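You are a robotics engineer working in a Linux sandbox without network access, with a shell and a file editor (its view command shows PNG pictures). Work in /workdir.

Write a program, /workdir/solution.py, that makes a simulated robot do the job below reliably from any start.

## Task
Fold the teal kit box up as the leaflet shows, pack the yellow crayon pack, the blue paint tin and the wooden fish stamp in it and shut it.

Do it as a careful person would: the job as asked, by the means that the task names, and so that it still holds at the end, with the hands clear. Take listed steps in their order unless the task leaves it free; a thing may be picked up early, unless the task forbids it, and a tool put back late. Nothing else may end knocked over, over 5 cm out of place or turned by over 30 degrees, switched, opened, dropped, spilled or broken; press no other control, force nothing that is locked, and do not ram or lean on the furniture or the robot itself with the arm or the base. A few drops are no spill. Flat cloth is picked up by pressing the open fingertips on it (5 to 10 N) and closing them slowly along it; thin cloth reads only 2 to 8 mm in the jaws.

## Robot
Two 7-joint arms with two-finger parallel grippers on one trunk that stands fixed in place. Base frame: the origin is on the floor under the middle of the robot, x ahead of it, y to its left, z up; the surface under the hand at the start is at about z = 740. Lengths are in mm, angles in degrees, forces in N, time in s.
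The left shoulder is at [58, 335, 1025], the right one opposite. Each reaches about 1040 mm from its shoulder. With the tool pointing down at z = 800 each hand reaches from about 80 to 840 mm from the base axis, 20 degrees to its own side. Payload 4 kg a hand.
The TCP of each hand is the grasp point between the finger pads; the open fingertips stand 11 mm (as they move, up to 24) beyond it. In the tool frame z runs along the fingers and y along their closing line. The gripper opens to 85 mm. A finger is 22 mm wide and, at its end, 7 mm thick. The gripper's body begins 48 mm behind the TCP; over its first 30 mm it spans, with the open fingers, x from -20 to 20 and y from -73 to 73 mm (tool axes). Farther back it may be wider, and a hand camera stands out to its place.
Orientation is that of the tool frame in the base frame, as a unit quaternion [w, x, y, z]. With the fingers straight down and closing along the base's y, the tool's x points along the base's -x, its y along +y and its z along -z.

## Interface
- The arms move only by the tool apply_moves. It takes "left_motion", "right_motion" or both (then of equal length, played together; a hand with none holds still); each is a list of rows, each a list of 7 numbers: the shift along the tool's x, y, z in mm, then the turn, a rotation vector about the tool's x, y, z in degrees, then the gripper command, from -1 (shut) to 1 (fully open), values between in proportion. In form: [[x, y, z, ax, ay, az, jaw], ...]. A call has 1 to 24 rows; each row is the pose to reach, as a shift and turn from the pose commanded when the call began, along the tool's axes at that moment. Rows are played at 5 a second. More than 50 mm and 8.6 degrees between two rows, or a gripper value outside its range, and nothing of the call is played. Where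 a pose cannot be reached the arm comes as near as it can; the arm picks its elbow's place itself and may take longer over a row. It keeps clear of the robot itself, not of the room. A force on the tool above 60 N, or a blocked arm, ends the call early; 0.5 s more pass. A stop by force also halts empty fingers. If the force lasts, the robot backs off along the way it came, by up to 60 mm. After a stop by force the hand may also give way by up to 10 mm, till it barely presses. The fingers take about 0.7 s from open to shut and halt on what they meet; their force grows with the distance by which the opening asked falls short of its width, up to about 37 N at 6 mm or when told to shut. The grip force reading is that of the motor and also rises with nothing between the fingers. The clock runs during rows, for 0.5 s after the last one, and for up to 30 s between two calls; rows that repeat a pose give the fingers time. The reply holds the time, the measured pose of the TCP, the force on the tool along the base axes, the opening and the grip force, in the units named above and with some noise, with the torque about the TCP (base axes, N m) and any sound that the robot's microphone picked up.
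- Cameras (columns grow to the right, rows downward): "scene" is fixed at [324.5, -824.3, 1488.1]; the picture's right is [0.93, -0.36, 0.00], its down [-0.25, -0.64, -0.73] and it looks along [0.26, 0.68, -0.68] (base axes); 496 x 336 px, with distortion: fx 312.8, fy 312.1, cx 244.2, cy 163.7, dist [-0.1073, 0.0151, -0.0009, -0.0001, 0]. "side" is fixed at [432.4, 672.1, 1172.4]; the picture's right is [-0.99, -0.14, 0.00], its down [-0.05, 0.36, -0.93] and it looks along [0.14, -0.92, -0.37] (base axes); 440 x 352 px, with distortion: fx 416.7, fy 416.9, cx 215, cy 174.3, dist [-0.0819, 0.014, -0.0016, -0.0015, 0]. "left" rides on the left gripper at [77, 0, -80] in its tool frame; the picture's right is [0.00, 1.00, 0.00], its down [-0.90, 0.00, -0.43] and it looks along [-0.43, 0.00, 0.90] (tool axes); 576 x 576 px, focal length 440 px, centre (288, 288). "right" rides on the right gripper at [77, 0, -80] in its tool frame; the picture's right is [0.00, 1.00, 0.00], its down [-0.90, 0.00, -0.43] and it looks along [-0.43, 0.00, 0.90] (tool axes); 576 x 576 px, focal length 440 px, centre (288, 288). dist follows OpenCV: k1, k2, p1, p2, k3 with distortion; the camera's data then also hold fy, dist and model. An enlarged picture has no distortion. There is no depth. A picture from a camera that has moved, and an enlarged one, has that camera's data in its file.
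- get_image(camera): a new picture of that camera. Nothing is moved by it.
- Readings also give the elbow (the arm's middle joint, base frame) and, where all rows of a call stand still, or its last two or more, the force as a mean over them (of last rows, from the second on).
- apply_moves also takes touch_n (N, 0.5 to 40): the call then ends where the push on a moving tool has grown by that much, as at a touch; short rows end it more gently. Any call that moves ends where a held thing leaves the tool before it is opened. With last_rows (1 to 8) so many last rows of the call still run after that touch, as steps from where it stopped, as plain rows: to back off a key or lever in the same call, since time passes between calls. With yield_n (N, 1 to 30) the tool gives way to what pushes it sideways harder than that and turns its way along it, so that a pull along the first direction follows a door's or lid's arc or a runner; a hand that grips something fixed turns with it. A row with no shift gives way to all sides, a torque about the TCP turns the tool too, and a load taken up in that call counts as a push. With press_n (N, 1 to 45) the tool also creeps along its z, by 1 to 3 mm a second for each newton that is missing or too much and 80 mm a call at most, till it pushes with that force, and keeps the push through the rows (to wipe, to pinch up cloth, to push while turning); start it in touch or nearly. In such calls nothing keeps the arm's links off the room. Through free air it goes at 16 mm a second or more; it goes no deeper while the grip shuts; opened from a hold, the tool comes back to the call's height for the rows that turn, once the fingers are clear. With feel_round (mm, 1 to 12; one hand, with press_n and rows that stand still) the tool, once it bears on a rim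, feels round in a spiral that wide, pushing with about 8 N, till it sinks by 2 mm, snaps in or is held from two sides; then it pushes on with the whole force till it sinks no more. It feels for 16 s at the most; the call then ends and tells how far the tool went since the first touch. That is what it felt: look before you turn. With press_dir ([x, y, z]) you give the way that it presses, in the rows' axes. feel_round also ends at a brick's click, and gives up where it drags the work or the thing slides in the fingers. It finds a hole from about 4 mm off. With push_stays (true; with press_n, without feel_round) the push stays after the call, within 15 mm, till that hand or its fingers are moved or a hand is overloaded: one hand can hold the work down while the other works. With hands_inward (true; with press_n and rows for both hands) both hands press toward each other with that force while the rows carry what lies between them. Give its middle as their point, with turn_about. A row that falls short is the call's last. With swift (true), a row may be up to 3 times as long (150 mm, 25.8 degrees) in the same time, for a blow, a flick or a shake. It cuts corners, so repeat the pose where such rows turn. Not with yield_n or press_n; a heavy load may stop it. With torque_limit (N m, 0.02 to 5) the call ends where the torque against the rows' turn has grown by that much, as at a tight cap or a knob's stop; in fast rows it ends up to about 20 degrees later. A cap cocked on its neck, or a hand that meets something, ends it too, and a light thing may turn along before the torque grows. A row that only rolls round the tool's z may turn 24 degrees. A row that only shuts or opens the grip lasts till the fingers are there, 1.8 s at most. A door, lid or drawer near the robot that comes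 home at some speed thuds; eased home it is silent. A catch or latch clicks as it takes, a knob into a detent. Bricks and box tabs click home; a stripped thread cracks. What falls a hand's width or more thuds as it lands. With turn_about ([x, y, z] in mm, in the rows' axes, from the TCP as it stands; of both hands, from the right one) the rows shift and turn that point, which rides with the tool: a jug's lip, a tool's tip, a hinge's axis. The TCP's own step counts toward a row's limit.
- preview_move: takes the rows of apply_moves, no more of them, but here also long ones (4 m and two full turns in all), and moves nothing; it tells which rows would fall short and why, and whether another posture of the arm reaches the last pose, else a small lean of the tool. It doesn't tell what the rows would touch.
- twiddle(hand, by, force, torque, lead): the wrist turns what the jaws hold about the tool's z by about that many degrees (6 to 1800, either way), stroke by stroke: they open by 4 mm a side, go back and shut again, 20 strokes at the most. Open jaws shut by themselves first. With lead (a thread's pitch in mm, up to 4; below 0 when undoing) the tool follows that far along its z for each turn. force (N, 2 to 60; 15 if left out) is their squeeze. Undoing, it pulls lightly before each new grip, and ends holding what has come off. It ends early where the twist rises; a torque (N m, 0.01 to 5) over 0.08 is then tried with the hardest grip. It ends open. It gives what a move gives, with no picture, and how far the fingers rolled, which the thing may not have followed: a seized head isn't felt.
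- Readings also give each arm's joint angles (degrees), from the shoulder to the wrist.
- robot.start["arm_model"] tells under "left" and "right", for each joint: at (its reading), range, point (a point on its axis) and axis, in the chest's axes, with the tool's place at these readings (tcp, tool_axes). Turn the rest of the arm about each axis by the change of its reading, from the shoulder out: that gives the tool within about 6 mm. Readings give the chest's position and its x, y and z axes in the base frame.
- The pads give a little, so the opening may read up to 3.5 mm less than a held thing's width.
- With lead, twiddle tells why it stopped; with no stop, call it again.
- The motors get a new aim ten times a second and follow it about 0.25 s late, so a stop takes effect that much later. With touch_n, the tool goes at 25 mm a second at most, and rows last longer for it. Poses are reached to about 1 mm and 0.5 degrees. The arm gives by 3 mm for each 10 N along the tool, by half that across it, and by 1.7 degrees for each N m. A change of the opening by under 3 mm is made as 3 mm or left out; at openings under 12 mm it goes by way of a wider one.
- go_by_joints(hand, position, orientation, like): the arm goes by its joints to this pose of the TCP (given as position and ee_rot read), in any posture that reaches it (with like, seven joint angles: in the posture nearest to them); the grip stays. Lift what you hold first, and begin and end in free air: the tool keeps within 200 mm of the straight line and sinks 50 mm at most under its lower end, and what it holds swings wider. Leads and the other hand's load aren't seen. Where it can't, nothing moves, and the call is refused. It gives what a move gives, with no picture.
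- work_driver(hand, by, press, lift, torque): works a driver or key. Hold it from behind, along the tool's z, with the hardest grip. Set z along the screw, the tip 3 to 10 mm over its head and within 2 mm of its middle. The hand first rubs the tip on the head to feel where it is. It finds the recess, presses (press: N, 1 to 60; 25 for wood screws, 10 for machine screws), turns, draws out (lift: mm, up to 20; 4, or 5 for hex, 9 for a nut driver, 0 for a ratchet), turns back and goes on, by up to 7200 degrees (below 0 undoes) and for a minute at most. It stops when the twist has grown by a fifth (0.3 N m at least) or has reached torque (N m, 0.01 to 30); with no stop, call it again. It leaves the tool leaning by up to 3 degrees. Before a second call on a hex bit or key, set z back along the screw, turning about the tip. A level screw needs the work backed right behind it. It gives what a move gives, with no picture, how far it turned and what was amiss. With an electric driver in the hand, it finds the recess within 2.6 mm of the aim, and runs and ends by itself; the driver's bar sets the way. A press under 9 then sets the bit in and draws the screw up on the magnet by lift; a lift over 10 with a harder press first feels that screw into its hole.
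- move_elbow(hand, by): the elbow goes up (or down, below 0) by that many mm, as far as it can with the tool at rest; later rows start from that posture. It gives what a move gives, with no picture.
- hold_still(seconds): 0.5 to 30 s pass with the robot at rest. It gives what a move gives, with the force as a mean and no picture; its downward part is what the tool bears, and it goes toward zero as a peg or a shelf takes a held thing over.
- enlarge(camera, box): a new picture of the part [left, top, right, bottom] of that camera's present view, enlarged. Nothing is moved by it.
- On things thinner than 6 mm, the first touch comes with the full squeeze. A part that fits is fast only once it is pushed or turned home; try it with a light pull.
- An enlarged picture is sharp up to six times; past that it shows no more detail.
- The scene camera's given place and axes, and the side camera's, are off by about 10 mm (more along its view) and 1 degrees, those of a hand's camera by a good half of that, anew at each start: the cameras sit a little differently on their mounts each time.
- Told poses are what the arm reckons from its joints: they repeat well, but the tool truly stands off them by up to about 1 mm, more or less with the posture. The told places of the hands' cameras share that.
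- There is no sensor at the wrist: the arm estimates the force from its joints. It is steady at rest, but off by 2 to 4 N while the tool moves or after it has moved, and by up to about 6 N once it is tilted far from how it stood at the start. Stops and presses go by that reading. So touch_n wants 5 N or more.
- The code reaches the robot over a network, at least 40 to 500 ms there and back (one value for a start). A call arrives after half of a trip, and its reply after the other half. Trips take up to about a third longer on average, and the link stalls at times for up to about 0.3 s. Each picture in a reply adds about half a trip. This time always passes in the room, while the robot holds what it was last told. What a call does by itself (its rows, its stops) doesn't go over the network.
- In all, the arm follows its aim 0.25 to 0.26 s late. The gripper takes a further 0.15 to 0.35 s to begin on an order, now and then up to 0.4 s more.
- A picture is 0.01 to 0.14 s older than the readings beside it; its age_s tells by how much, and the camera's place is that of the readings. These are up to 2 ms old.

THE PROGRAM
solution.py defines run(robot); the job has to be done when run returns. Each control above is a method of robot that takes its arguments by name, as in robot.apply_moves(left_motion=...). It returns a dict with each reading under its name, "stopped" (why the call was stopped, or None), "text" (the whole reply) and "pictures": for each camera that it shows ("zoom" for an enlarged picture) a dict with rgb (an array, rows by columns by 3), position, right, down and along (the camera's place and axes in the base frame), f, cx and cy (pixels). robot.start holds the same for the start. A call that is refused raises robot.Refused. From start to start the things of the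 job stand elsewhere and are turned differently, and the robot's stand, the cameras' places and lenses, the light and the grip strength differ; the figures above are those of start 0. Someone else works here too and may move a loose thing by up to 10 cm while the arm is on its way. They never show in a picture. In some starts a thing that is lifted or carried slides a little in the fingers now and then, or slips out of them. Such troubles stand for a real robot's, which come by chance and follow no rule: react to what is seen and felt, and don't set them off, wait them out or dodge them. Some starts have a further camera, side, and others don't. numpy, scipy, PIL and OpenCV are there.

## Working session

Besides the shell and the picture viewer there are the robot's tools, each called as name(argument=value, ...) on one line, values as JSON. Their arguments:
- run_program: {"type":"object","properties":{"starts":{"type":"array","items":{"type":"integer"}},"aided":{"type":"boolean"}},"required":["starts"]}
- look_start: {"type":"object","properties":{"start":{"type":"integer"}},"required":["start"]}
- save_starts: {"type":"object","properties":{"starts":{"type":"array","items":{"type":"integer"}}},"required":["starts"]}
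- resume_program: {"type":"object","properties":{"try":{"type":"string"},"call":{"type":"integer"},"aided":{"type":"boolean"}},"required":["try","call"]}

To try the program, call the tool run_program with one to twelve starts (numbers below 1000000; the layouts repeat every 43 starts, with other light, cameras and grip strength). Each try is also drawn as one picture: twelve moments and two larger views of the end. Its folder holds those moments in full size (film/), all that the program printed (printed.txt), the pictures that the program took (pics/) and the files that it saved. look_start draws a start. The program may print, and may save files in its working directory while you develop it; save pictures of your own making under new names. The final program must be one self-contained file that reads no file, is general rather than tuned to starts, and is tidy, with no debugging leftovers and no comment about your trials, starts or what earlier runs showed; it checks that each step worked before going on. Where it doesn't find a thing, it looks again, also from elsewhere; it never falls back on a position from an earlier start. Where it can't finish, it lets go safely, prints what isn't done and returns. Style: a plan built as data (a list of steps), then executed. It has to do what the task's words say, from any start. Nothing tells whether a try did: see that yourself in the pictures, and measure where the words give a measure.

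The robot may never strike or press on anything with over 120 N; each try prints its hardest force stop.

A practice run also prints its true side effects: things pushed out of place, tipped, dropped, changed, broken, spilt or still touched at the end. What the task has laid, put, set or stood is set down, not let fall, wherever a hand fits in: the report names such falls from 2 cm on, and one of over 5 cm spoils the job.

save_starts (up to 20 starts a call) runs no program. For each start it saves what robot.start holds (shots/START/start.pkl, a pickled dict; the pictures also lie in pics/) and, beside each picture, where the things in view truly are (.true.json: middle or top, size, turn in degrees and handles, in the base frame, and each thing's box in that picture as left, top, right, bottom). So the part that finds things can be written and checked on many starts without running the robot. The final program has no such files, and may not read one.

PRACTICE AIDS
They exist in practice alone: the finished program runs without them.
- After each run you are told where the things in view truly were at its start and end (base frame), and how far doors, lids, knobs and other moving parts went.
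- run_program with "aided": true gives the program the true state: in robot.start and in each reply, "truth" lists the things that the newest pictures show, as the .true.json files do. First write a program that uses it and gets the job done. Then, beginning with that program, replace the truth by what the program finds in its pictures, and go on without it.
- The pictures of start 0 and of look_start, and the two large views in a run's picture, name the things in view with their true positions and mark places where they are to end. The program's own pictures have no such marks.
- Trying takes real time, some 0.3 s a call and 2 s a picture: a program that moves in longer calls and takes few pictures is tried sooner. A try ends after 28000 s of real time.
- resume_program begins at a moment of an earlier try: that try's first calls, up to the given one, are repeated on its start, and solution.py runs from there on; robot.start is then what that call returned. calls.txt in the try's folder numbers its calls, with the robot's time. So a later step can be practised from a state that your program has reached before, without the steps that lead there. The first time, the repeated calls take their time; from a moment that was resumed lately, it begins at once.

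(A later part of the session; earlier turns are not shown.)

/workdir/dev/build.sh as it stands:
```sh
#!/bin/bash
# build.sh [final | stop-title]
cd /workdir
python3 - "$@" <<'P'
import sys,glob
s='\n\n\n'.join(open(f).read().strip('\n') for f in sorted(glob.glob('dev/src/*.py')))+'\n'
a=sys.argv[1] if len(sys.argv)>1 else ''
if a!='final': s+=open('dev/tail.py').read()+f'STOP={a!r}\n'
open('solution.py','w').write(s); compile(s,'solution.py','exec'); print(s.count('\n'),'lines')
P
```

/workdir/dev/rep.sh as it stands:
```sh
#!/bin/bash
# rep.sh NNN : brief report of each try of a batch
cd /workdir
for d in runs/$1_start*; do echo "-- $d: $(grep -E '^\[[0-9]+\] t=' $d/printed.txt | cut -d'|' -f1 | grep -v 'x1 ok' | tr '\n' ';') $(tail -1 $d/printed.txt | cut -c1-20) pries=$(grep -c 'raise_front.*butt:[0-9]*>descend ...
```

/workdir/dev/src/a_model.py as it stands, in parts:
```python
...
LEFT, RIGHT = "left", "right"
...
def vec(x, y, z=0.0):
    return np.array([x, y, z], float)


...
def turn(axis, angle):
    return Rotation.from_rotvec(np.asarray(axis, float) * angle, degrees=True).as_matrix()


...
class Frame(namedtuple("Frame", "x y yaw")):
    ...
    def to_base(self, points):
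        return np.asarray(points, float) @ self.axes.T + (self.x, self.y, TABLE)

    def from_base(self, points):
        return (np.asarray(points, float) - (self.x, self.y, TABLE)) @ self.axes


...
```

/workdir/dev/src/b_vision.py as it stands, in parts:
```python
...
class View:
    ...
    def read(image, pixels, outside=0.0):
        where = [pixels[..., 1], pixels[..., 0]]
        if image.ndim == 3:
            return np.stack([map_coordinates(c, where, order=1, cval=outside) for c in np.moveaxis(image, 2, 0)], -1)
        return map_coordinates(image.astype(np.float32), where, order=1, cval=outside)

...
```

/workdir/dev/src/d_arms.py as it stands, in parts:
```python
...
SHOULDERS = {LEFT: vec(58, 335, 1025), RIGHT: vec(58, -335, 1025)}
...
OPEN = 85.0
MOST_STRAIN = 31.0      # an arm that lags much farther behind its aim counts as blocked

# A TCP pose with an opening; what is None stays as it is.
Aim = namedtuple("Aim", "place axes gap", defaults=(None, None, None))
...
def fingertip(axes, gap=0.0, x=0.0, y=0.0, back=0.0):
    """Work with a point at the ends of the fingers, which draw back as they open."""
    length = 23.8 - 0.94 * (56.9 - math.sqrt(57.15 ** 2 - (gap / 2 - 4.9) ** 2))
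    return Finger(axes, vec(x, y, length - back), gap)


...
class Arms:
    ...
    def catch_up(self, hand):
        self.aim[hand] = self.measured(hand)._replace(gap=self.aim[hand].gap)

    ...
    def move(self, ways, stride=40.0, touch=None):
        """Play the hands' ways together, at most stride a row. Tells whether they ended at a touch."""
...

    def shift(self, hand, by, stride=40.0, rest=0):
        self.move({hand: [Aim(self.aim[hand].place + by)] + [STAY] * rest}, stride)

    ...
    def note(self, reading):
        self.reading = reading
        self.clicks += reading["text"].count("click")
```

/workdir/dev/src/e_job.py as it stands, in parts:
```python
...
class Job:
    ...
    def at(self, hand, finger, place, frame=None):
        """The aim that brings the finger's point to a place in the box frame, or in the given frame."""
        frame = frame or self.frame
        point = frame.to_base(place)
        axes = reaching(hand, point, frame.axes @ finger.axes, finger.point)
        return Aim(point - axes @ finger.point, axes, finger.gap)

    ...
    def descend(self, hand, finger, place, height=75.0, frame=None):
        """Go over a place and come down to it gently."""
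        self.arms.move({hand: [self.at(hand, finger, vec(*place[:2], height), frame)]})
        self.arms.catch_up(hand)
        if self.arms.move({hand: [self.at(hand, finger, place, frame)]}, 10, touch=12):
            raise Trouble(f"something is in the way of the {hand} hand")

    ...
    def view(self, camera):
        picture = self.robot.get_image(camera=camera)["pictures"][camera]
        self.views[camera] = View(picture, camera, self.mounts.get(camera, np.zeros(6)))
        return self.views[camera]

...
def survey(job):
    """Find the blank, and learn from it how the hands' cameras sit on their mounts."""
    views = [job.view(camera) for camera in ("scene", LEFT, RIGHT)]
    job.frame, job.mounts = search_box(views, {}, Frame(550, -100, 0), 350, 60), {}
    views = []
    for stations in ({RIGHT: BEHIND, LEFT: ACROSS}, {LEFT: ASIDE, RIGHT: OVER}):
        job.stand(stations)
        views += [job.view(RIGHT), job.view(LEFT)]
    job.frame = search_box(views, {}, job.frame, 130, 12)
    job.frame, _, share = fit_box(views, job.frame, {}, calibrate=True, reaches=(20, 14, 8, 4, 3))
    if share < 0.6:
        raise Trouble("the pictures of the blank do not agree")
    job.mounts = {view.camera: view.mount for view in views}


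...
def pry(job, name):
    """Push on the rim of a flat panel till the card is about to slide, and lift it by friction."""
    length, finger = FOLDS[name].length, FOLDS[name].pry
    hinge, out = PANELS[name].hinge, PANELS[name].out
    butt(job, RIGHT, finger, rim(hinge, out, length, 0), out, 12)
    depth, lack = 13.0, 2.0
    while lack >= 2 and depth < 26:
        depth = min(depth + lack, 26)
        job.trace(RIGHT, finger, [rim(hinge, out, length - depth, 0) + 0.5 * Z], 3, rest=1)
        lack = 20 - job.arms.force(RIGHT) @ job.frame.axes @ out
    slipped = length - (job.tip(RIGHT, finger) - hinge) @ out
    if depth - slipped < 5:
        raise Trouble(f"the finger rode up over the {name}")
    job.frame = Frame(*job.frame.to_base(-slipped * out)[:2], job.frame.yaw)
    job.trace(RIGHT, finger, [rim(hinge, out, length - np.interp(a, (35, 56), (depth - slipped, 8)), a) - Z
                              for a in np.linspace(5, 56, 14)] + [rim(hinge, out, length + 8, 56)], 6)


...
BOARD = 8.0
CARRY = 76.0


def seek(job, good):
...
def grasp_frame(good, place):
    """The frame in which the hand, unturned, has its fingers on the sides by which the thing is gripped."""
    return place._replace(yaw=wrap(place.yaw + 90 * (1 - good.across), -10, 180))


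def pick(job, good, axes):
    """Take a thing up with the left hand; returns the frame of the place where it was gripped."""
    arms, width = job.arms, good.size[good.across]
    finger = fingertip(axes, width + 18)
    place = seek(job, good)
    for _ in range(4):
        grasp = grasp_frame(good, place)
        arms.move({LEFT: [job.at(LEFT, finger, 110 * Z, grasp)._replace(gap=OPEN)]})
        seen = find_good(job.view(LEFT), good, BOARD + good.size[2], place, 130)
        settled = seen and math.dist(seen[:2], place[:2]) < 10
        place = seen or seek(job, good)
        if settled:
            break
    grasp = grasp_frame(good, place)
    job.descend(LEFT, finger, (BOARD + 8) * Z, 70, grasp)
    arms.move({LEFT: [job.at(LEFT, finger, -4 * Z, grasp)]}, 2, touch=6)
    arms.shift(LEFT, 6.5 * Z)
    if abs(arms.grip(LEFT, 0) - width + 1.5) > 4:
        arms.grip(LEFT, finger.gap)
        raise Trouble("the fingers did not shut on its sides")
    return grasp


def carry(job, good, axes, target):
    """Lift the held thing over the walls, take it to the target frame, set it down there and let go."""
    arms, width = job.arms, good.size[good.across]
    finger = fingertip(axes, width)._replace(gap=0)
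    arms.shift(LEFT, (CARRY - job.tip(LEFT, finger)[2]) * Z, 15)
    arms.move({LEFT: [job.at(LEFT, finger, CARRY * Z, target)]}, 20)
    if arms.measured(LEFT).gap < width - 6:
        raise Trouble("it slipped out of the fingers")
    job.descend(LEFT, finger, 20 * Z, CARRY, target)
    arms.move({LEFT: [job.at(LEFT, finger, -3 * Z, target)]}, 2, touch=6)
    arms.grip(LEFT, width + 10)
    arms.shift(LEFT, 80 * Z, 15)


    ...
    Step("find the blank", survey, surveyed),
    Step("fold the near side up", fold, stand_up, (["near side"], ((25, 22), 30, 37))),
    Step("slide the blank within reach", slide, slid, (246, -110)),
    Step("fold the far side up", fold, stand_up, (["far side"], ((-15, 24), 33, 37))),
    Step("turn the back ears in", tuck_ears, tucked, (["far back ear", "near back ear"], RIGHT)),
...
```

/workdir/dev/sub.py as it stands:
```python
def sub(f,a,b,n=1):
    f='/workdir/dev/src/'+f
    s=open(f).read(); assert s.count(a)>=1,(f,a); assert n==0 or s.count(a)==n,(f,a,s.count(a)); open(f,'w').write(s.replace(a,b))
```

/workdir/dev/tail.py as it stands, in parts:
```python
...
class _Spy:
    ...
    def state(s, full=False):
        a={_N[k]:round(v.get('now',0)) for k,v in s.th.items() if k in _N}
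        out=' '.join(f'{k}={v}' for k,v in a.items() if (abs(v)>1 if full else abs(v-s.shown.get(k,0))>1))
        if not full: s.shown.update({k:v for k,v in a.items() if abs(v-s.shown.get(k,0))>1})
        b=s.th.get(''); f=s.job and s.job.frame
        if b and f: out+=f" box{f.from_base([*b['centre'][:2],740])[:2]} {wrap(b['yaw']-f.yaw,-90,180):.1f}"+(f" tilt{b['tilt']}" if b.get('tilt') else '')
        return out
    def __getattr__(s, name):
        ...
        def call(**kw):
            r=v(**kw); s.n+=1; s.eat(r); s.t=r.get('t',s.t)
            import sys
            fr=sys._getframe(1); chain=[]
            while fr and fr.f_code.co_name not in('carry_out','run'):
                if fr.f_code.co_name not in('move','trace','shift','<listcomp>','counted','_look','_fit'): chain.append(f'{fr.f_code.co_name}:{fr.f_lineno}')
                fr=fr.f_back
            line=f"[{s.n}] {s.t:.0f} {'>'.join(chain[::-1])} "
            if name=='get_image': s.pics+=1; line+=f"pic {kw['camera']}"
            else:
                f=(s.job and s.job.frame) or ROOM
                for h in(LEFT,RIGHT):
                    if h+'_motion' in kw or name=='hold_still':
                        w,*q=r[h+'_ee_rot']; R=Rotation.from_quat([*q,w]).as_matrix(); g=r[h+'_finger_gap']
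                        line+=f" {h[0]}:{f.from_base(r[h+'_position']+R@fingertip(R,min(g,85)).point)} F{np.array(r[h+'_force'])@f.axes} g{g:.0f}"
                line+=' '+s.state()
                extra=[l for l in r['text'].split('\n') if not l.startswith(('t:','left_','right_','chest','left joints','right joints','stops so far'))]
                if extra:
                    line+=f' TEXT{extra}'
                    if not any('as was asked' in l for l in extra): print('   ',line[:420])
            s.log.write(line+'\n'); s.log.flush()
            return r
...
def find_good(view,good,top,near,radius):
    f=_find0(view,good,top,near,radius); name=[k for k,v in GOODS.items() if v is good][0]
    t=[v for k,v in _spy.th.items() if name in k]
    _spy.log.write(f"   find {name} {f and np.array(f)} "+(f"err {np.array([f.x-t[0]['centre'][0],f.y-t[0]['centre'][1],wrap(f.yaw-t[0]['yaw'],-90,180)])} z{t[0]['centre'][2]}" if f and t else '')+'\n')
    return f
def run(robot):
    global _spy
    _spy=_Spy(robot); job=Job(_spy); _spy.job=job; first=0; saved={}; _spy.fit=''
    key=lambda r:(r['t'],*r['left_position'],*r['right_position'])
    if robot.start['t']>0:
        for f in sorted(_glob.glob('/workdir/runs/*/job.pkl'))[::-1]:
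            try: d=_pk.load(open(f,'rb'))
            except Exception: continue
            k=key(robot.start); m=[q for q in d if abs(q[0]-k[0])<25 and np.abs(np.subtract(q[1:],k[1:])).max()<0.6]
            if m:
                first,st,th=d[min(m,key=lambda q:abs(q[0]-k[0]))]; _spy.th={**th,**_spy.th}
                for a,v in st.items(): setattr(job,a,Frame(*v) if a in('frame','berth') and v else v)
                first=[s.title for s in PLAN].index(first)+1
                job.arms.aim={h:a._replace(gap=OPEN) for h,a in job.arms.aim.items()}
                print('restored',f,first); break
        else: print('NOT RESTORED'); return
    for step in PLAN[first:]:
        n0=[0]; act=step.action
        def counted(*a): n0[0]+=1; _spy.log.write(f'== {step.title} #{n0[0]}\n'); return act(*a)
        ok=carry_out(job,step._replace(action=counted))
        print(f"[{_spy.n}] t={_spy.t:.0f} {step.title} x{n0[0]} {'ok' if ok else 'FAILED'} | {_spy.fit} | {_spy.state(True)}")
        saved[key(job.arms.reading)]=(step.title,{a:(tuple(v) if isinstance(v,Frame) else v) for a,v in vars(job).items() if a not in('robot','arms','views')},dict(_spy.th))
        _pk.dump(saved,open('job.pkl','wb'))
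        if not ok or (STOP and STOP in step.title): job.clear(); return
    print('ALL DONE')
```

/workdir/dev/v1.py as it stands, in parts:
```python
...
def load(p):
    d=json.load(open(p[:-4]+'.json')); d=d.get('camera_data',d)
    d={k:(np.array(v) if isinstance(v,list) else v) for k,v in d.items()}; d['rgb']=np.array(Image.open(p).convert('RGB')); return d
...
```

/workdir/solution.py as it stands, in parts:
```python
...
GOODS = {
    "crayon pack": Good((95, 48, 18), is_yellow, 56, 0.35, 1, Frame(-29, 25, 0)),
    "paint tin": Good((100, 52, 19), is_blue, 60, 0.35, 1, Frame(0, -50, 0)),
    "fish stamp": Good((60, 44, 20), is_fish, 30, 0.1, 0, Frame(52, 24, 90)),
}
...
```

```bash
cd /workdir; dev/build.sh final; ls shots | tr '\n' ' '; python3 - <<'E'
import pickle,glob,numpy as np
for s in range(43):
    try: d=pickle.load(open(f'shots/{s}/start.pkl','rb'))
    except Exception as e: print(s,'-'); continue
    k=[x for x in d if 'joint' in x]
    print(s,[round(v) for v in d['left_position']],[round(v) for v in d[k[0]]],[round(v) for v in d['left_elbow']],'|',[round(v) for v in d['right_position']],[round(v) for v in d[k[1]]], 'side' in d['pictures'])
print(d.keys())
print(d['arm_model']['left'])
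E
```

```text
1124 lines
0 1 10 11 12 13 14 15 16 17 18 19 2 20 21 22 23 24 25 26 27 28 29 3 30 31 32 33 34 35 36 37 38 39 4 40 41 42 5 6 7 8 9 0 [491, 236, 1052] [-28, 33, -68, 82, 30, 86, 140] [253, 441, 1382] | [478, -258, 1039] [-27, 26, -56, 87, 22, 79, 150] True
1 [438, 140, 1078] [-1, 20, -39, 82, 12, 83, 142] [196, 339, 1423] | [479, -256, 1028] [-32, 32, -69, 88, 30, 81, 141] True
2 [454, 299, 1045] [-44, 30, -76, 91, 29, 82, 146] [198, 478, 1394] | [524, -145, 1027] [1, 32, -36, 74, 18, 81, 144] True
3 [471, 271, 1090] [-33, 25, -64, 80, 23, 88, 150] [201, 433, 1408] | [513, -179, 1027] [-9, 31, -46, 78, 22, 80, 143] True
4 [483, 400, 1028] [30, 24, 58, 90, -20, 77, -150] [215, 251, 1408] | [454, -75, 1095] [21, 23, -19, 70, 7, 88, 141] True
5 [492, 388, 1028] [17, 20, 36, 88, -12, 76, -160] [204, 292, 1418] | [528, -126, 1005] [6, 33, -32, 74, 17, 78, 143] True
6 [517, 167, 1012] [-1, 30, -34, 79, 17, 77, 147] [265, 341, 1392] | [414, -201, 1075] [-31, 22, -72, 90, 21, 84, 138] True
7 [477, 260, 995] [-10, 21, -26, 93, 10, 68, 161] [202, 360, 1420] | [509, -191, 1020] [-13, 32, -51, 81, 25, 79, 142] True
8 [470, 272, 1003] [-9, 19, -23, 94, 8, 69, 165] [189, 357, 1424] | [454, -72, 1070] [22, 23, -17, 74, 7, 84, 141] True
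9 [483, 250, 1035] [-14, 21, -35, 87, 12, 76, 158] [202, 373, 1418] | [514, -177, 995] [-9, 33, -47, 82, 24, 76, 141] True
10 [501, 212, 1018] [-16, 29, -50, 84, 22, 77, 145] [252, 393, 1394] | [515, -174, 1026] [-9, 32, -47, 77, 23, 81, 142] True
11 [487, 240, 1063] [-19, 24, -47, 81, 17, 82, 152] [213, 390, 1412] | [440, -133, 1051] [1, 21, -38, 85, 13, 79, 141] True
12 [472, 270, 1086] [-33, 26, -64, 81, 23, 88, 150] [203, 434, 1407] | [429, -165, 1067] [-9, 18, -45, 86, 13, 81, 143] True
13 [443, 126, 1087] [7, 19, -31, 78, 10, 85, 143] [196, 320, 1423] | [482, -252, 1021] [-31, 33, -69, 88, 31, 80, 140] True
14 [404, 219, 1100] [-4, 8, -25, 89, 4, 84, 159] [115, 340, 1442] | [500, -214, 1044] [-22, 33, -62, 80, 29, 84, 140] True
15 [403, 220, 1101] [2, 7, -18, 89, 2, 84, 160] [112, 334, 1442] | [444, -114, 1038] [5, 23, -35, 84, 13, 78, 139] True
16 [496, 221, 1053] [-19, 28, -54, 80, 23, 83, 146] [242, 401, 1397] | [418, -191, 1094] [-23, 18, -61, 86, 16, 85, 142] True
17 [464, 284, 1024] [135, -48, 81, 95, 47, 93, 126] [284, 541, 1312] | [448, -103, 1065] [15, 21, -23, 79, 8, 82, 142] True
18 [429, 166, 1078] [-1, 16, -33, 85, 8, 82, 148] [169, 338, 1431] | [483, -248, 1015] [-28, 30, -62, 89, 28, 77, 143] True
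19 [497, 218, 1037] [-8, 24, -34, 82, 14, 78, 154] [225, 361, 1411] | [494, -227, 1053] [-25, 33, -67, 81, 30, 86, 140] True
20 [499, 216, 1045] [-10, 25, -38, 81, 15, 80, 152] [228, 367, 1409] | [515, -174, 1030] [-9, 32, -47, 77, 23, 81, 142] True
21 [490, 390, 1015] [37, 32, 73, 91, -30, 80, -141] [245, 202, 1381] | [532, -113, 1001] [6, 35, -34, 73, 19, 78, 141] True
22 [466, 281, 1037] [-38, 30, -71, 90, 28, 81, 145] [214, 464, 1393] | [437, -144, 1050] [-2, 20, -39, 86, 13, 78, 142] True
23 [468, 276, 1037] [-18, 18, -34, 90, 10, 75, 162] [180, 375, 1426] | [423, -180, 1098] [-18, 18, -56, 83, 15, 86, 142] True
24 [494, 225, 1019] [-27, 37, -71, 85, 35, 83, 135] [278, 451, 1363] | [488, -241, 1044] [-25, 28, -58, 84, 24, 81, 146] True
25 [438, 138, 1050] [9, 18, -25, 86, 8, 78, 146] [188, 317, 1425] | [487, -240, 1016] [-26, 30, -60, 88, 27, 78, 143] True
26 [516, 356, 1033] [22, 23, 39, 84, -15, 78, -163] [221, 271, 1409] | [446, -113, 1086] [13, 20, -24, 77, 8, 85, 143] True
27 [414, 200, 1098] [2, 10, -22, 87, 4, 84, 156] [131, 333, 1440] | [513, -178, 1004] [-10, 33, -48, 81, 24, 77, 141] True
28 [481, 252, 1036] [-17, 22, -40, 87, 14, 77, 156] [204, 382, 1417] | [441, -128, 1090] [6, 19, -32, 78, 10, 85, 143] True
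29 [445, 115, 1042] [7, 22, -33, 84, 12, 78, 140] [215, 318, 1416] | [502, -209, 1018] [-18, 32, -56, 83, 26, 79, 142] True
30 [466, 410, 1102] [34, 21, 67, 82, -19, 90, -148] [195, 250, 1415] | [453, -80, 1079] [21, 23, -18, 73, 7, 85, 142] True
31 [465, 281, 1062] [-37, 27, -68, 86, 25, 84, 149] [201, 449, 1403] | [434, -151, 1080] [-5, 19, -42, 83, 13, 83, 142] True
32 [441, 316, 1045] [-38, 18, -54, 93, 15, 77, 162] [153, 414, 1427] | [373, -47, 1097] [42, 15, 0, 80, 0, 85, 138] True
33 [448, 102, 1090] [16, 20, -21, 75, 7, 86, 143] [201, 295, 1420] | [450, -305, 1067] [-47, 32, -84, 88, 32, 88, 143] True
34 [525, 274, 1033] [-31, 41, -75, 79, 39, 89, 140] [287, 480, 1346] | [528, -126, 1011] [6, 32, -31, 73, 16, 79, 144] True
35 [483, 247, 1071] [-6, 18, -24, 81, 7, 82, 162] [190, 349, 1425] | [490, -234, 1038] [-22, 28, -55, 84, 23, 80, 146] True
36 [481, 254, 1063] [-8, 18, -25, 83, 8, 80, 162] [187, 354, 1425] | [447, -109, 1053] [8, 22, -32, 81, 12, 80, 140] True
37 [476, 263, 1077] [-8, 17, -23, 82, 6, 82, 165] [177, 351, 1428] | [444, -119, 1078] [10, 20, -27, 79, 9, 83, 143] True
38 [507, 415, 1056] [26, 27, 60, 81, -23, 85, -148] [240, 251, 1397] | [374, -42, 1045] [36, 17, -9, 87, 3, 76, 135] True
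39 [499, 215, 1001] [-12, 28, -42, 86, 19, 73, 149] [245, 378, 1400] | [431, -160, 1089] [-8, 18, -45, 82, 13, 85, 143] True
40 [486, 358, 1058] [40, 25, 67, 86, -23, 84, -153] [205, 221, 1405] | [372, -53, 1036] [33, 16, -11, 89, 3, 74, 135] True
41 [457, 294, 1058] [-42, 28, -72, 88, 26, 83, 148] [194, 464, 1401] | [513, -178, 1041] [-8, 30, -46, 76, 21, 82, 144] True
42 [406, 215, 1089] [-38, 27, -86, 89, 27, 89, 132] [201, 453, 1402] | [501, -211, 1040] [-21, 33, -62, 80, 29, 84, 140] True
dict_keys(['stopped', 'text', 't', 'left_position', 'left_ee_rot', 'left_force', 'left_wrist_torque', 'left_finger_gap', 'left_finger_force', 'left_joint angles', 'left_elbow', 'right_position', 'right_ee_rot', 'right_force', 'right_wrist_torque', 'right_finger_gap', 'right_finger_force', 'right_joint angles', 'right_elbow', 'chest position', 'chest axes', 'pictures', 'arm_model'])
{'at': [-37.53, 27.15, -85.46, 89.05, 26.97, 88.84, 132.02], 'range': [[-175.0, 175.0], [-126.0, 126.0], [-175.0, 175.0], [2.0, 145.0], [-175.0, 175.0], [-117.0, 117.0], [-175.0, 175.0]], 'point': [[60.0, 330.0, -128.4], [56.7, 334.3, 0.0], [129.0, 397.8, 187.2], [200.9, 452.4, 377.3], [336.2, 293.8, 375.7], [407.0, 214.9, 373.5], [406.5, 214.8, 206.0]], 'axis': [[0.0, 0.0, -1.0], [-0.6092, 0.793, 0.0], [0.3619, 0.278, 0.8898], [0.6552, 0.6032, -0.4549], [0.6691, -0.7429, -0.0213], [0.743, 0.6693, -0.0017], [-0.002, -0.0003, -1.0]], 'slides': [False, False, False, False, False, False, False], 'tcp': [406.2, 214.7, 64.0], 'tool_axes': [[-1.0, 0.0002, 0.002], [0.0002, 1.0, -0.0003], [-0.002, -0.0003, -1.0]]}
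```

```bash
cd /workdir/dev; python3 - <<'E'
from sub import sub
sub('d_arms.py','''MOST_STRAIN = 31.0      # an arm that lags much farther behind its aim counts as blocked
''','''MOST_STRAIN = 31.0      # an arm that lags much farther behind its aim counts as blocked
ELBOW_OUT = [-27, 25, -58, 85, 21, 84, 148]     # joint angles of either arm
''')
sub('d_arms.py','''    def shift(self, hand, by, stride=40.0, rest=0):''','''    def unfold(self, hand):
        """Take the posture that keeps the elbow away from the other arm and leaves the wrist free to turn."""
        place = [460, math.copysign(260, SHOULDERS[hand][1]), 1080]
        self.note(self.robot.go_by_joints(hand=hand, position=place, orientation=[0, 0, 1, 0], like=ELBOW_OUT))
        self.catch_up(hand)

    def shift(self, hand, by, stride=40.0, rest=0):''')
sub('e_job.py','''    views = [job.view(camera) for camera in ("scene", LEFT, RIGHT)]
''','''    for hand in (RIGHT, LEFT):
        with suppress(job.robot.Refused):
            job.arms.unfold(hand)
    views = [job.view(camera) for camera in ("scene", LEFT, RIGHT)]
''')
sub('e_job.py','lack = 20 - job','lack = 18 - job')
sub('e_job.py','((25, 22), 30, 37)','((25, 22), 30, 32)')
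sub('e_job.py','((-15, 24), 33, 37)','((-15, 24), 33, 32)')
sub('e_job.py','''def pick(job, good, axes):''','''def finger_room(good, grasp, others, room):
    """The least shift in the grasp frame that leaves so much room for each finger; the thing stays on the board."""
    length, width = good.size[1 - good.across] / 2, good.size[good.across] / 2

    def free(shift, half_x, half_y):
        points = grasp.to_base([shift + vec(x * half_x, y * half_y) for x in EVENLY for y in EVENLY])
        return not any((np.abs(place.from_base(points)[:, :2]) < np.divide(other.size[:2], 2)).all(axis=1).any()
                       for other, place in others)

    for shift in sorted((vec(x * (length - 5), y * (width - 5)) for x in EVENLY for y in EVENLY), key=np.linalg.norm):
        if free(shift, 14, width + room) and free(shift, length - 3, width - 3):
            return shift
    return vec(0, 0)


def draw_clear(job, good, grasp, axes):
    """If a neighbour lies too close for a finger, draw the thing away by its top. Tells whether that was needed."""
    others = [(other, find_good(job.views[LEFT], other, BOARD + other.size[2], grasp, 125))
              for other in GOODS.values() if other is not good]
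    others = [(other, place) for other, place in others if place]
    if not finger_room(good, grasp, others, 19).any():
        return False
    shift = max((finger_room(good, grasp, others, room) for room in (19, 22, 25)), key=np.linalg.norm)
    finger, top = fingertip(axes), BOARD + good.size[2]
    job.descend(LEFT, finger, (top + 6) * Z, 70, grasp)
    job.arms.move({LEFT: [job.at(LEFT, finger, (top - 6) * Z, grasp)]}, 2, touch=6)
    job.arms.shift(LEFT, grasp.axes @ (shift * (1 + 2 / np.linalg.norm(shift))) - 3 * Z, 3, rest=1)
    job.arms.shift(LEFT, 40 * Z, 10)
    return True


def pick(job, good, axes):''')
sub('e_job.py','''    for _ in range(4):
        grasp = grasp_frame(good, place)
        arms.move''','''    for _ in range(6):
        grasp = grasp_frame(good, place)
        arms.move''')
sub('e_job.py','''        if settled:
            break''','''        if settled and not draw_clear(job, good, grasp_frame(good, place), axes):
            break''')
sub('e_job.py','''CARRY = 76.0
''','''CARRY = 76.0
EVENLY = np.arange(-10, 11) / 10
''')
E
./build.sh "pack the fish"; cat ../runs/053_start2/printed.txt | cut -c1-200 | head -30; grep -n '"name"' ../shots/2/pics/*scene.true.json | head -30; python3 -c "
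import json,glob
d=json.load(open(glob.glob('/workdir/shots/2/pics/*scene.true.json')[0]))
for t in (d['things'] if isinstance(d,dict) else d):
    if 'kit box' not in t['name']: print(t)
"
```

```text
1252 lines
[11] t=14 find the blank x1 ok | share 0.96 [ 602.2 -100.1   -4.1] err[ 1.2 -1. ] -0.1 est:  |  box[-1.2  1. ] 0.1
[39] t=74 fold the near side up x1 ok | share 0.90 [ 609.3 -100.8   -3.4] err[ 1.4 -1.7] -0.4 est: nS=89 | nS=89 nBE=-34 nFE=-34 box[-1.4  1.7] 0.4
[59] t=108 slide the blank within reach x1 ok | share 0.88 [ 519.6 -109.9    0.4] err[ 1.5 -1.9] 0.4 est: nS=89 | nS=89 nBE=-34 nFE=-34 box[-1.5  1.9] -0.4
[84] t=162 fold the far side up x1 ok | share 0.79 [ 516.5 -111.1   -0.6] err[ 0.6 -2.1] 0.4 est: nS=89 fS=85 | nS=89 nBE=-34 nFE=-34 fS=85 fBE=-19 fFE=-19 box[-0.6  2.1] -0.4
[108] t=222 turn the back ears in x1 ok | share 0.70 [ 516.7 -110.7   -0.6] err[ 1.7 -1.7] 0.4 est: nS=83 fS=78 | nS=83 nBE=92 nFE=-34 fS=78 fBE=92 fFE=-19 box[-1.7  1.7] -0.4
[132] t=278 turn the front ears in x1 ok | share 0.74 [ 516.6 -110.9   -0.6] err[ 0.6 -1.9] 0.4 est: nS=84 fS=79 | nS=83 nBE=92 nFE=92 fS=79 fBE=92 fFE=92 box[-0.6  1.9] -0.4
    [168] 358 lock_front:889>roll_front:877  l:[ 0.6 94.9  9.8] F[1.2 4.8 0.9] g14 h1=81 h2=99 box[-0.6 -0.1] -0.4 TEXT['heard: click, click']
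[176] t=371 roll the front wall in and lock its tabs x1 ok | share 0.85 [ 517.5 -113.    -0.7] err[ 1.6 -2. ] 0.3 est:  | nS=90 nBE=92 nFE=90 h0=90 fS=89 fBE=92 h1=81 h2=98 fFE=90 box[-1.6  2. ] -0.3
[182] t=375 slide the lid within reach x1 ok | share 0.86 [ 517.7 -113.4   -0.8] err[ 1.7 -2.3] 0.2 est:  | nS=90 nBE=92 nFE=90 h0=90 fS=89 fBE=92 h1=81 h2=98 fFE=90 box[-1.7  2.3] -0.2
[236] t=499 fold the lid's wings and flap up x1 ok | share 0.85 [ 524.4 -110.7   -0. ] err[ 1.4 -1.7] -0.0 est: fW=94 nW=93 | nS=90 nBE=92 nFE=90 h0=90 nW=92 fS=89 fBE=92 h1=81 FL=77 fW=92 h2=98 fFE=9
[257] t=544 raise the back wall x1 ok | share 0.87 [ 525.5 -111.3    0. ] err[ 1.5 -1.3] 0.0 est: BW=32 LID=1 | nS=90 nBE=92 BW=31 nFE=90 h0=90 nW=90 fS=89 fBE=92 h1=81 FL=77 fW=92 h2=98 fFE=90 box[-1
pack the crayon pack: something is in the way of the left hand
pack the crayon pack: something is in the way of the left hand
pack the crayon pack: something is in the way of the left hand
pack the crayon pack: something is in the way of the left hand
pack the crayon pack: something is in the way of the left hand
[317] t=662 pack the crayon pack x5 FAILED | share 0.88 [ 525.6 -111.1    0.1] err[ 1.6 -1.1] 0.1 est: BW=30 LID=4 | nS=90 nBE=92 BW=31 nFE=90 h0=90 nW=90 fS=89 fBE=92 h1=81 FL=77 fW=92 h2=98 fFE=90 b
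1:{"time_s": 0.0, "things": [{"name": "teal kit box", "centre": [601.0, -99.0, 741.0], "size": [183.0, 193.0, 3.0], "yaw": 176.0, "tilt": 0, "foot_top_z": [740.0, 743.0], "box": [212, 150, 315, 222]}, {"name": "yellow crayon pack", "centre": [695.0, 243.0, 757.0], "size": [95.0, 48.0, 18.0], "yaw": -88.0, "tilt": 0, "foot_top_z": [748.0, 766.0], "box": [111, 211, 153, 250]}, {"name": "teal kit box inside", "top": [601.0, -101.0, 743.0], "size": [156.0, 156.0], "yaw": 176.0}, {"name": "blue paint tin", "centre": [610.0, 240.0, 757.0], "size": [100.0, 52.0, 19.0], "yaw": -88.0, "tilt": 0, "foot_top_z": [748.0, 767.0], "box": [126, 230, 176, 273]}, {"name": "wooden fish stamp", "centre": [528.0, 237.0, 758.0], "size": [60.0, 44.0, 20.0], "yaw": -88.0, "tilt": 0, "foot_top_z": [748.0, 768.0], "box": [156, 257, 194, 291]}, {"name": "teal kit box right side", "centre": [483.0, -90.0, 741.0], "moves": "turns", "axis": [0.07, 1.0, 0.0], "pivot": [510.0, -92.0, 741.0], "now": 0.0, "shut_open": [90.0, 0.0], "box": [259, 185, 329, 234]}, {"name": "teal kit box right back ear", "centre": [474.0, -213.0, 741.0], "handles": [[477.0, -235.0, 741.0]], "moves": "turns", "axis": [-1.0, 0.07, 0.0], "pivot": [476.0, -183.0, 741.0], "now": 0.0, "shut_open": [90.0, 0.0], "box": [315, 175, 340, 196]}, {"name": "teal kit box back wall", "centre": [592.0, -222.0, 741.0], "moves": "turns", "axis": [-1.0, 0.07, 0.0], "pivot": [594.0, -195.0, 741.0], "now": -0.0, "shut_open": [90.0, 0.0], "box": [268, 143, 328, 184]}, {"name": "teal kit box right front ear", "centre": [492.0, 32.0, 741.0], "handles": [[498.0, 54.0, 741.0]], "moves": "turns", "axis": [1.0, -0.07, 0.0], "pivot": [490.0, 3.0, 741.0], "now": -0.0, "shut_open": [90.0, 0.0], "box": [241, 222, 274, 245]}, {"name": "teal kit box front wall",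 "centre": [610.0, 24.0, 741.0], "moves": "turns", "axis": [1.0, -0.07, 0.0], "pivot": [608.0, -3.0, 741.0], "now": -0.0, "shut_open": [90.0, 0.0], "box": [194, 181, 259, 234]}, {"name": "goods board", "centre": [610.0, 240.0, 744.0], "size": [130.0, 250.0, 8.0], "yaw": -88.0, "tilt": 0, "foot_top_z": [740.0, 748.0], "box": [109, 209, 213, 312]}, {"name": "teal kit box right lid wing", "centre": [475.0, -335.0, 741.0], "handles": [[458.0, -346.0, 741.0]], "moves": "turns", "axis": [0.07, 1.0, 0.0], "pivot": [496.0, -333.0, 741.0], "now": 0.0, "shut_open": [90.0, 0.0], "box": [328, 148, 375, 176]}, {"name": "teal kit box left side", "centre": [719.0, -108.0, 741.0], "moves": "turns", "axis": [-0.07, -1.0, 0.0], "pivot": [692.0, -106.0, 741.0], "now": 0.0, "shut_open": [90.0, 0.0], "box": [201, 142, 266, 180]}, {"name": "teal kit box lid", "centre": [583.0, -340.0, 741.0], "moves": "turns", "axis": [-1.0, 0.07, 0.0], "pivot": [590.0, -248.0, 741.0], "now": 0.0, "shut_open": [90.0, 0.0], "box": [281, 120, 368, 174]}, {"name": "teal kit box left back ear", "centre": [710.0, -230.0, 741.0], "handles": [[697.0, -252.0, 741.0]], "moves": "turns", "axis": [-1.0, 0.07, 0.0], "pivot": [713.0, -201.0, 741.0], "now": 0.0, "shut_open": [90.0, 0.0], "box": [254, 136, 280, 150]}, {"name": "teal kit box wall top", "centre": [612.0, 54.0, 741.0], "moves": "turns", "axis": [1.0, -0.07, 0.0], "pivot": [612.0, 50.0, 741.0], "now": -0.0, "shut_open": [90.0, 0.0], "box": [194, 190, 240, 234]}]}
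{'name': 'yellow crayon pack', 'centre': [695.0, 243.0, 757.0], 'size': [95.0, 48.0, 18.0], 'yaw': -88.0, 'tilt': 0, 'foot_top_z': [748.0, 766.0], 'box': [111, 211, 153, 250]}
{'name': 'blue paint tin', 'centre': [610.0, 240.0, 757.0], 'size': [100.0, 52.0, 19.0], 'yaw': -88.0, 'tilt': 0, 'foot_top_z': [748.0, 767.0], 'box': [126, 230, 176, 273]}
{'name': 'wooden fish stamp', 'centre': [528.0, 237.0, 758.0], 'size': [60.0, 44.0, 20.0], 'yaw': -88.0, 'tilt': 0, 'foot_top_z': [748.0, 768.0], 'box': [156, 257, 194, 291]}
{'name': 'goods board', 'centre': [610.0, 240.0, 744.0], 'size': [130.0, 250.0, 8.0], 'yaw': -88.0, 'tilt': 0, 'foot_top_z': [740.0, 748.0], 'box': [109, 209, 213, 312]}
```

resume_program(try="053_start2", call=257, aided=true)

```text
start 2: the program ran to its end; ended at 717 s after 87 calls; force stops 0; side effects: none; picture: runs/057_start2/film.png
truly, at the start (base frame, mm): teal kit box middle [601.0, -99.0, 741.0], turned 176.0 degrees; yellow crayon pack middle [695.0, 243.0, 757.0], turned -88.0 degrees; teal kit box inside top [601.0, -101.0, 743.0], turned 176.0 degrees; blue paint tin middle [610.0, 240.0, 757.0], turned -88.0 degrees; wooden fish stamp middle [528.0, 237.0, 758.0], turned -88.0 degrees; teal kit box right side middle [483.0, -90.0, 741.0], turned to 0.0 degrees (shut 90.0, open 0.0); teal kit box right back ear middle [474.0, -213.0, 741.0], turned to 0.0 degrees (shut 90.0, open 0.0); teal kit box back wall middle [592.0, -222.0, 741.0], turned to -0.0 degrees (shut 90.0, open 0.0); teal kit box right front ear middle [492.0, 32.0, 741.0], turned to -0.0 degrees (shut 90.0, open 0.0); teal kit box front wall middle [610.0, 24.0, 741.0], turned to -0.0 degrees (shut 90.0, open 0.0); goods board middle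 [610.0, 240.0, 744.0], turned -88.0 degrees; teal kit box right lid wing middle [475.0, -335.0, 741.0], turned to 0.0 degrees (shut 90.0, open 0.0); teal kit box left side middle [719.0, -108.0, 741.0], turned to 0.0 degrees (shut 90.0, open 0.0); teal kit box lid middle [583.0, -340.0, 741.0], turned to 0.0 degrees (shut 90.0, open 0.0); teal kit box left back ear middle [710.0, -230.0, 741.0], turned to 0.0 degrees (shut 90.0, open 0.0); teal kit box wall top middle [612.0, 54.0, 741.0], turned to -0.0 degrees (shut 90.0, open 0.0)
truly, at the end (base frame, mm): teal kit box middle [524.0, -110.0, 741.0], turned -180.0 degrees; yellow crayon pack middle [497.0, -87.0, 752.0], turned -180.0 degrees; teal kit box inside top [524.0, -111.0, 743.0], turned -180.0 degrees; blue paint tin middle [528.0, -162.0, 752.0], turned -180.0 degrees; wooden fish stamp middle [579.0, -87.0, 753.0], turned -90.0 degrees; teal kit box wall top middle [524.0, -16.0, 795.0], turned to 81.2 degrees (shut 90.0, open 0.0); teal kit box inner wall middle [524.0, -20.0, 769.0], turned to 98.0 degrees (shut 90.0, open 0.0); teal kit box front wall middle [524.0, -13.0, 768.0], turned to 89.5 degrees (shut 90.0, open 0.0); teal kit box left front ear middle [587.0, -16.0, 769.0], turned to 89.6 degrees (shut 90.0, open 0.0); teal kit box right front ear middle [462.0, -16.0, 768.0], turned to 89.6 degrees (shut 90.0, open 0.0); teal kit box left side middle [616.0, -109.0, 768.0], turned to 88.8 degrees (shut 90.0, open 0.0); teal kit box right side middle [432.0, -110.0, 768.0], turned to 89.8 degrees (shut 90.0, open 0.0); goods board middle [611.0, 239.0, 744.0], turned -88.0 degrees; teal kit box left back ear middle [587.0, -202.0, 769.0], turned to 91.9 degrees (shut 90.0, open 0.0);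 teal kit box right back ear middle [462.0, -202.0, 768.0], turned to 91.6 degrees (shut 90.0, open 0.0); teal kit box back wall middle [524.0, -229.0, 755.0], turned to 31.1 degrees (shut 90.0, open 0.0)
truly, parts that move: teal kit box right side turns from 90 (shut) to 0 (open) degrees: 0 at the start, 0 to 157.8 on the way, 89.8 at the end; teal kit box right back ear turns from 90 (shut) to 0 (open) degrees: 0 at the start, -68 to 158.3 on the way, 91.6 at the end; teal kit box back wall turns from 90 (shut) to 0 (open) degrees: -0 at the start, -0.1 to 83.3 on the way, 31.1 at the end; teal kit box right front ear turns from 90 (shut) to 0 (open) degrees: -0 at the start, -68.1 to 160.3 on the way, 89.6 at the end; teal kit box front wall turns from 90 (shut) to 0 (open) degrees: -0 at the start, -0 to 90.6 on the way, 89.5 at the end; teal kit box right lid wing turns from 90 (shut) to 0 (open) degrees: 0 at the start, 0 to 160.4 on the way, 89.8 at the end; teal kit box left side turns from 90 (shut) to 0 (open) degrees: 0 at the start, 0 to 151.3 on the way, 88.8 at the end; teal kit box lid turns from 90 (shut) to 0 (open) degrees: 0 at the start, -0.9 to 2 on the way, -0.9 at the end
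restored /workdir/runs/053_start2/job.pkl 10
pack the crayon pack: something is in the way of the left hand
[43] t=627 pack the crayon pack x2 ok | share 0.86 [ 525.3 -111.6    0.1] err[ 1.3 -1.6] 0.1 est: BW=31 LID=4 | nS=90 nBE=92 BW=31 nFE=90 h0=90 nW=90 fS=89 fBE=92 h1=81 FL=77 fW=92 h2=98 fFE=90 box[-1.3  1.6] -0.1
[65] t=674 pack the paint tin x1 ok | share 0.88 [ 525.2 -111.5    0. ] err[ 1.2 -1.5] 0.0 est: BW=31 LID=3 | nS=90 nBE=92 BW=31 nFE=90 h0=90 nW=90 fS=89 fBE=92 h1=81 FL=77 fW=92 h2=98 fFE=90 box[-1.2  1.5] -0.0
[87] t=716 pack the fish stamp x1 ok | share 0.87 [ 525.4 -111.8    0.1] err[ 1.4 -1.8] 0.1 est: BW=31 LID=4 | nS=90 nBE=92 BW=31 nFE=90 h0=90 nW=90 fS=89 fBE=92 h1=81 FL=77 fW=92 h2=98 fFE=90 box[-1.4  1.8] -0.1
```

```bash
cd /workdir; sed -n 1,62p runs/057_start2/moves.txt | cut -c1-210
```

```text
== pack the crayon pack #1
[1] 548 pack:1041>stand:595>approach:485  r:[ -61.6 -294.9  210.1] F[ 3.  -0.   3.5] g85 nS=90 nBE=92 BW=31 nFE=90 h0=90 nW=90 fS=89 fBE=92 h1=81 FL=77 fW=92 h2=98 fFE=90 box[-1.5  1.3] -0.0
[2] 550 pack:1045>pick:1006>seek:959>stand:595>approach:485  l:[ 20.3 280.  228.9] F[ 1.1 -0.4  0.4] g85  box[-1.5  1.3] -0.0
[3] 550 pack:1045>pick:1006>seek:960>view:598 pic left
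   find crayon pack [697.4 243.1  92.2] err [2.4 0.1 0.2] z757.0
[4] 554 pack:1045>pick:1009  l:[172.8 353.7 117. ] F[0.1 0.2 1.1] g85  box[-1.5  1.3] -0.0
[5] 554 pack:1045>pick:1010>view:598 pic left
   find crayon pack [695.6 241.7  92.3] err [ 0.6 -1.3  0.3] z757.0
   find paint tin [611.2 238.5  92.9] err [ 1.2 -1.5  0.9] z757.0
   find fish stamp None 
[6] 556 pack:1045>pick:1016>descend:561  l:[170.6 353.   70.4] F[ 0.8 -0.6  0.1] g66  box[-1.5  1.3] -0.0
[7] 559 pack:1045>pick:1016>descend:563  l:[171.6 352.1  26.4] F[-0.8 -1.1  2.5] g66  box[-1.5  1.3] -0.0 TEXT["stopped in row 6 (left hand): the force on the tool changed by as much as was asked; the commanded
[8] 561 packed:1063>look:604>clear:589>approach:485  l:[170.8 352.6 152.2] F[ 0.8 -0.9 -0.7] g66  box[-1.5  1.3] -0.0
[9] 564 packed:1063>look:606>stand:595>approach:485  l:[-59.7 297.2 211.3] F[ 0.4 -0.4  1.2] g85  box[-1.5  1.3] -0.0
[10] 568 packed:1063>look:606>stand:595>approach:485  r:[  0.2  51.9 249.2] F[ 2.1 -0.8  2.7] g85  box[-1.5  1.3] -0.0
[11] 568 packed:1063>look:607>view:598 pic right
[12] 568 packed:1063>look:607>view:598 pic left
   fit 2 share 0.88 [ 525.4 -111.6    0.1] err[ 1.4 -1.6] 0.1 nS=90 nFE=90 nBE=90 fS=90 fFE=90 fBE=90 h0=90 h1=82 h2=98 FL=76 fW=94 nW=93 BW=31 LID=3
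   find crayon pack None 
== pack the crayon pack #2
[13] 573 pack:1041>stand:595>approach:485  r:[ -61.4 -294.1  210.6] F[3.2 0.6 1.6] g85  box[-1.4  1.6] -0.1
[14] 575 pack:1045>pick:1006>seek:959>stand:595>approach:485  l:[ 19.9 279.2 228. ] F[ 1.2 -0.7  1.1] g85  box[-1.4  1.6] -0.1
[15] 575 pack:1045>pick:1006>seek:960>view:598 pic left
   find crayon pack [671.3 226.5  92.2] err [ 1.3 -0.5 -0.8] z757.0
[16] 579 pack:1045>pick:1009  l:[147.3 339.3 117.6] F[0.8 0.1 0.3] g85  box[-1.4  1.6] -0.1
[17] 579 pack:1045>pick:1010>view:598 pic left
   find crayon pack [669.9 226.1  93.2] err [-0.1 -0.9  0.2] z757.0
   find paint tin [611.4 238.4  92.2] err [ 1.4 -1.6  0.2] z757.0
   find fish stamp None 
[18] 582 pack:1045>pick:1013>draw_clear:995>descend:561  l:[145.8 338.5  71.2] F[ 2.  -0.8  0. ] g0  box[-1.4  1.6] -0.1
[19] 584 pack:1045>pick:1013>draw_clear:995>descend:563  l:[145.1 337.4  32.1] F[0.6 0.1 0. ] g0  box[-1.4  1.6] -0.1
[20] 586 pack:1045>pick:1013>draw_clear:996  l:[144.9 337.5  26.4] F[ 0.8 -0.3  1.1] g0  box[-1.4  1.6] -0.1 TEXT["stopped in row 6 (left hand): the force on the tool changed by as much as was asked; the comman
[21] 588 pack:1045>pick:1013>draw_clear:997  l:[166.4 338.9  26.1] F[-0.9  0.3  5.2] g0  box[-1.4  1.6] -0.1
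[22] 590 pack:1045>pick:1013>draw_clear:998  l:[165.8 338.9  63.3] F[ 0.8 -0.8  0.1] g0  box[-1.4  1.6] -0.1
[23] 591 pack:1045>pick:1009  l:[145.4 337.7 116.2] F[ 1.1 -0.8  0.4] g85  box[-1.4  1.6] -0.1
[24] 591 pack:1045>pick:1010>view:598 pic left
   find crayon pack [690.5 227.1  92.8] err [ 0.5 -0.9 -0.2] z757.0
[25] 593 pack:1045>pick:1009  l:[165.  338.6 116. ] F[ 0.3 -1.1  1. ] g85  box[-1.4  1.6] -0.1
[26] 593 pack:1045>pick:1010>view:598 pic left
   find crayon pack [690.9 227.1  92.6] err [ 0.9 -0.9 -0.4] z757.0
   find paint tin [611.8 238.4  92.7] err [ 0.8 -1.6  0.7] z757.0
   find fish stamp None 
[27] 596 pack:1045>pick:1016>descend:561  l:[166.  338.7  69.8] F[-0.6 -0.9  1. ] g66  box[-1.4  1.6] -0.1
[28] 599 pack:1045>pick:1016>descend:563  l:[165.8 338.2  15.7] F[ 0.7 -0.3  0.6] g66  box[-1.4  1.6] -0.1
[29] 601 pack:1045>pick:1017  l:[166.4 338.4   8.4] F[ 0.1 -0.   1.4] g66  box[-1.4  1.6] -0.1 TEXT["stopped in row 7 (left hand): the force on the tool changed by as much as was asked; the commanded pose now l
[30] 602 pack:1045>pick:1018  l:[165.4 338.6  14.4] F[ 0.4 -1.2  0.2] g66  box[-1.4  1.6] -0.1
[31] 604 pack:1045>pick:1019>grip:507  l:[165.5 338.4  10.5] F[ 0.3 -1.2  0.4] g48  box[-1.4  1.6] -0.1
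[32] 605 pack:1047>carry:1029  l:[165.8 338.1  76.1] F[ 0.5 -0.7  0.2] g48  box[-1.4  1.6] -0.1
[33] 610 pack:1047>carry:1030  l:[-29.7  24.8  74.2] F[ 1.1 -0.5 -0.5] g48  box[-1.4  1.6] -0.1
[34] 610 pack:1047>carry:1033>descend:561  l:[-29.7  25.   74.3] F[ 1.3 -0.5  0.1] g48  box[-1.4  1.6] -0.1
[35] 613 pack:1047>carry:1033>descend:563  l:[-29.8  25.2  19.5] F[ 1.  -0.6 -0.2] g48  box[-1.4  1.6] -0.1
[36] 616 pack:1047>carry:1034  l:[-28.9  24.3   5.6] F[ 1.1 -0.5  1.9] g48  box[-1.4  1.6] -0.1 TEXT["stopped in row 11 (left hand): the force on the tool changed by as much as was asked; the commanded pose now
[37] 618 pack:1047>carry:1035>grip:507  l:[-29.6  25.    7.6] F[ 1.1 -0.7  1.2] g58  box[-1.4  1.6] -0.1
[38] 619 pack:1047>carry:1036  l:[-29.1  25.3  87.6] F[1.  0.3 1. ] g58  box[-1.4  1.6] -0.1
[39] 621 packed:1063>look:604>clear:589>approach:485  l:[-29.8  26.6 151. ] F[ 0.5 -1.1  1.1] g58  box[-1.4  1.6] -0.1
[40] 623 packed:1063>look:606>stand:595>approach:485  l:[-58.6 296.  209.8] F[ 0.1 -0.7  1.3] g85  box[-1.4  1.6] -0.1
[41] 627 packed:1063>look:606>stand:595>approach:485  r:[  0.3  51.5 250.4] F[ 1.2 -0.3  0.9] g85  box[-1.4  1.6] -0.1
[42] 627 packed:1063>look:607>view:598 pic right
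[43] 627 packed:1063>look:607>view:598 pic left
   fit 2 share 0.86 [ 525.3 -111.6    0.1] err[ 1.3 -1.6] 0.1 nS=90 nFE=90 nBE=90 fS=90 fFE=90 fBE=90 h0=90 h1=82 h2=98 FL=76 fW=94 nW=93 BW=31 LID=4
   find crayon pack [497.3 -88.7   0.5] err [ 1.3 -1.7  0.5] z752.0
== pack the paint tin #1
```

```bash
cd /workdir/dev; python3 - <<'E'
from sub import sub
sub('e_job.py','''    job.descend(LEFT, finger, 20 * Z, CARRY, target)
    arms.move({LEFT: [job.at(LEFT, finger, -3 * Z, target)]}, 2, touch=6)
''','''    seen = find_good(job.view(LEFT), good, CARRY - 2 + good.size[2], target, 45) or target
    off_middle = target.from_base(vec(*seen[:2]))[0]
    x = -off_middle if abs(off_middle) > 5 else 0
    job.descend(LEFT, finger, vec(x, 0, 20), CARRY, target)
    arms.move({LEFT: [job.at(LEFT, finger, vec(x, 0, -3), target)]}, 2, touch=6)
''')
s=open('tail.py').read()
s=s.replace('''        print(f"[{_spy.n}] t={_spy.t:.0f} {step.title} x{n0[0]} {'ok' if ok else 'FAILED'} | {_spy.fit} | {_spy.state(True)}")''','''        line=f"[{_spy.n}] t={_spy.t:.0f} {step.title} x{n0[0]} {'ok' if ok else 'FAILED'} | {_spy.fit} | {_spy.state(True)}"
        open('steps.txt','a').write(line+'\\n')
        if n0[0]>1 or not ok: print(line.split('|')[0])''')
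s=s.replace("if not any('as was asked' in l for l in extra): print('   ',line[:420])","if not any('as was asked' in l or l.startswith('heard: click') for l in extra) and name!='go_by_joints': print('   ',line[:260])")
open('tail.py','w').write(s)
open('rep.sh','w').write('''#!/bin/bash
cd /workdir
for d in runs/$1_start*; do echo "-- $d: $(cat $d/steps.txt | cut -d'|' -f1 | grep -v 'x1 ok' | tr '\\n' ';') $(tail -1 $d/printed.txt | cut -c1-20) pries=$(grep -c 'raise_front.*butt:[0-9]*>descend:[0-9]*  l' $d/moves.txt)"; echo "   $(tail -1 $d/steps.txt | cut -d'|' -f3)"; done
''')
E
./build.sh ""
```

```text
1257 lines
```

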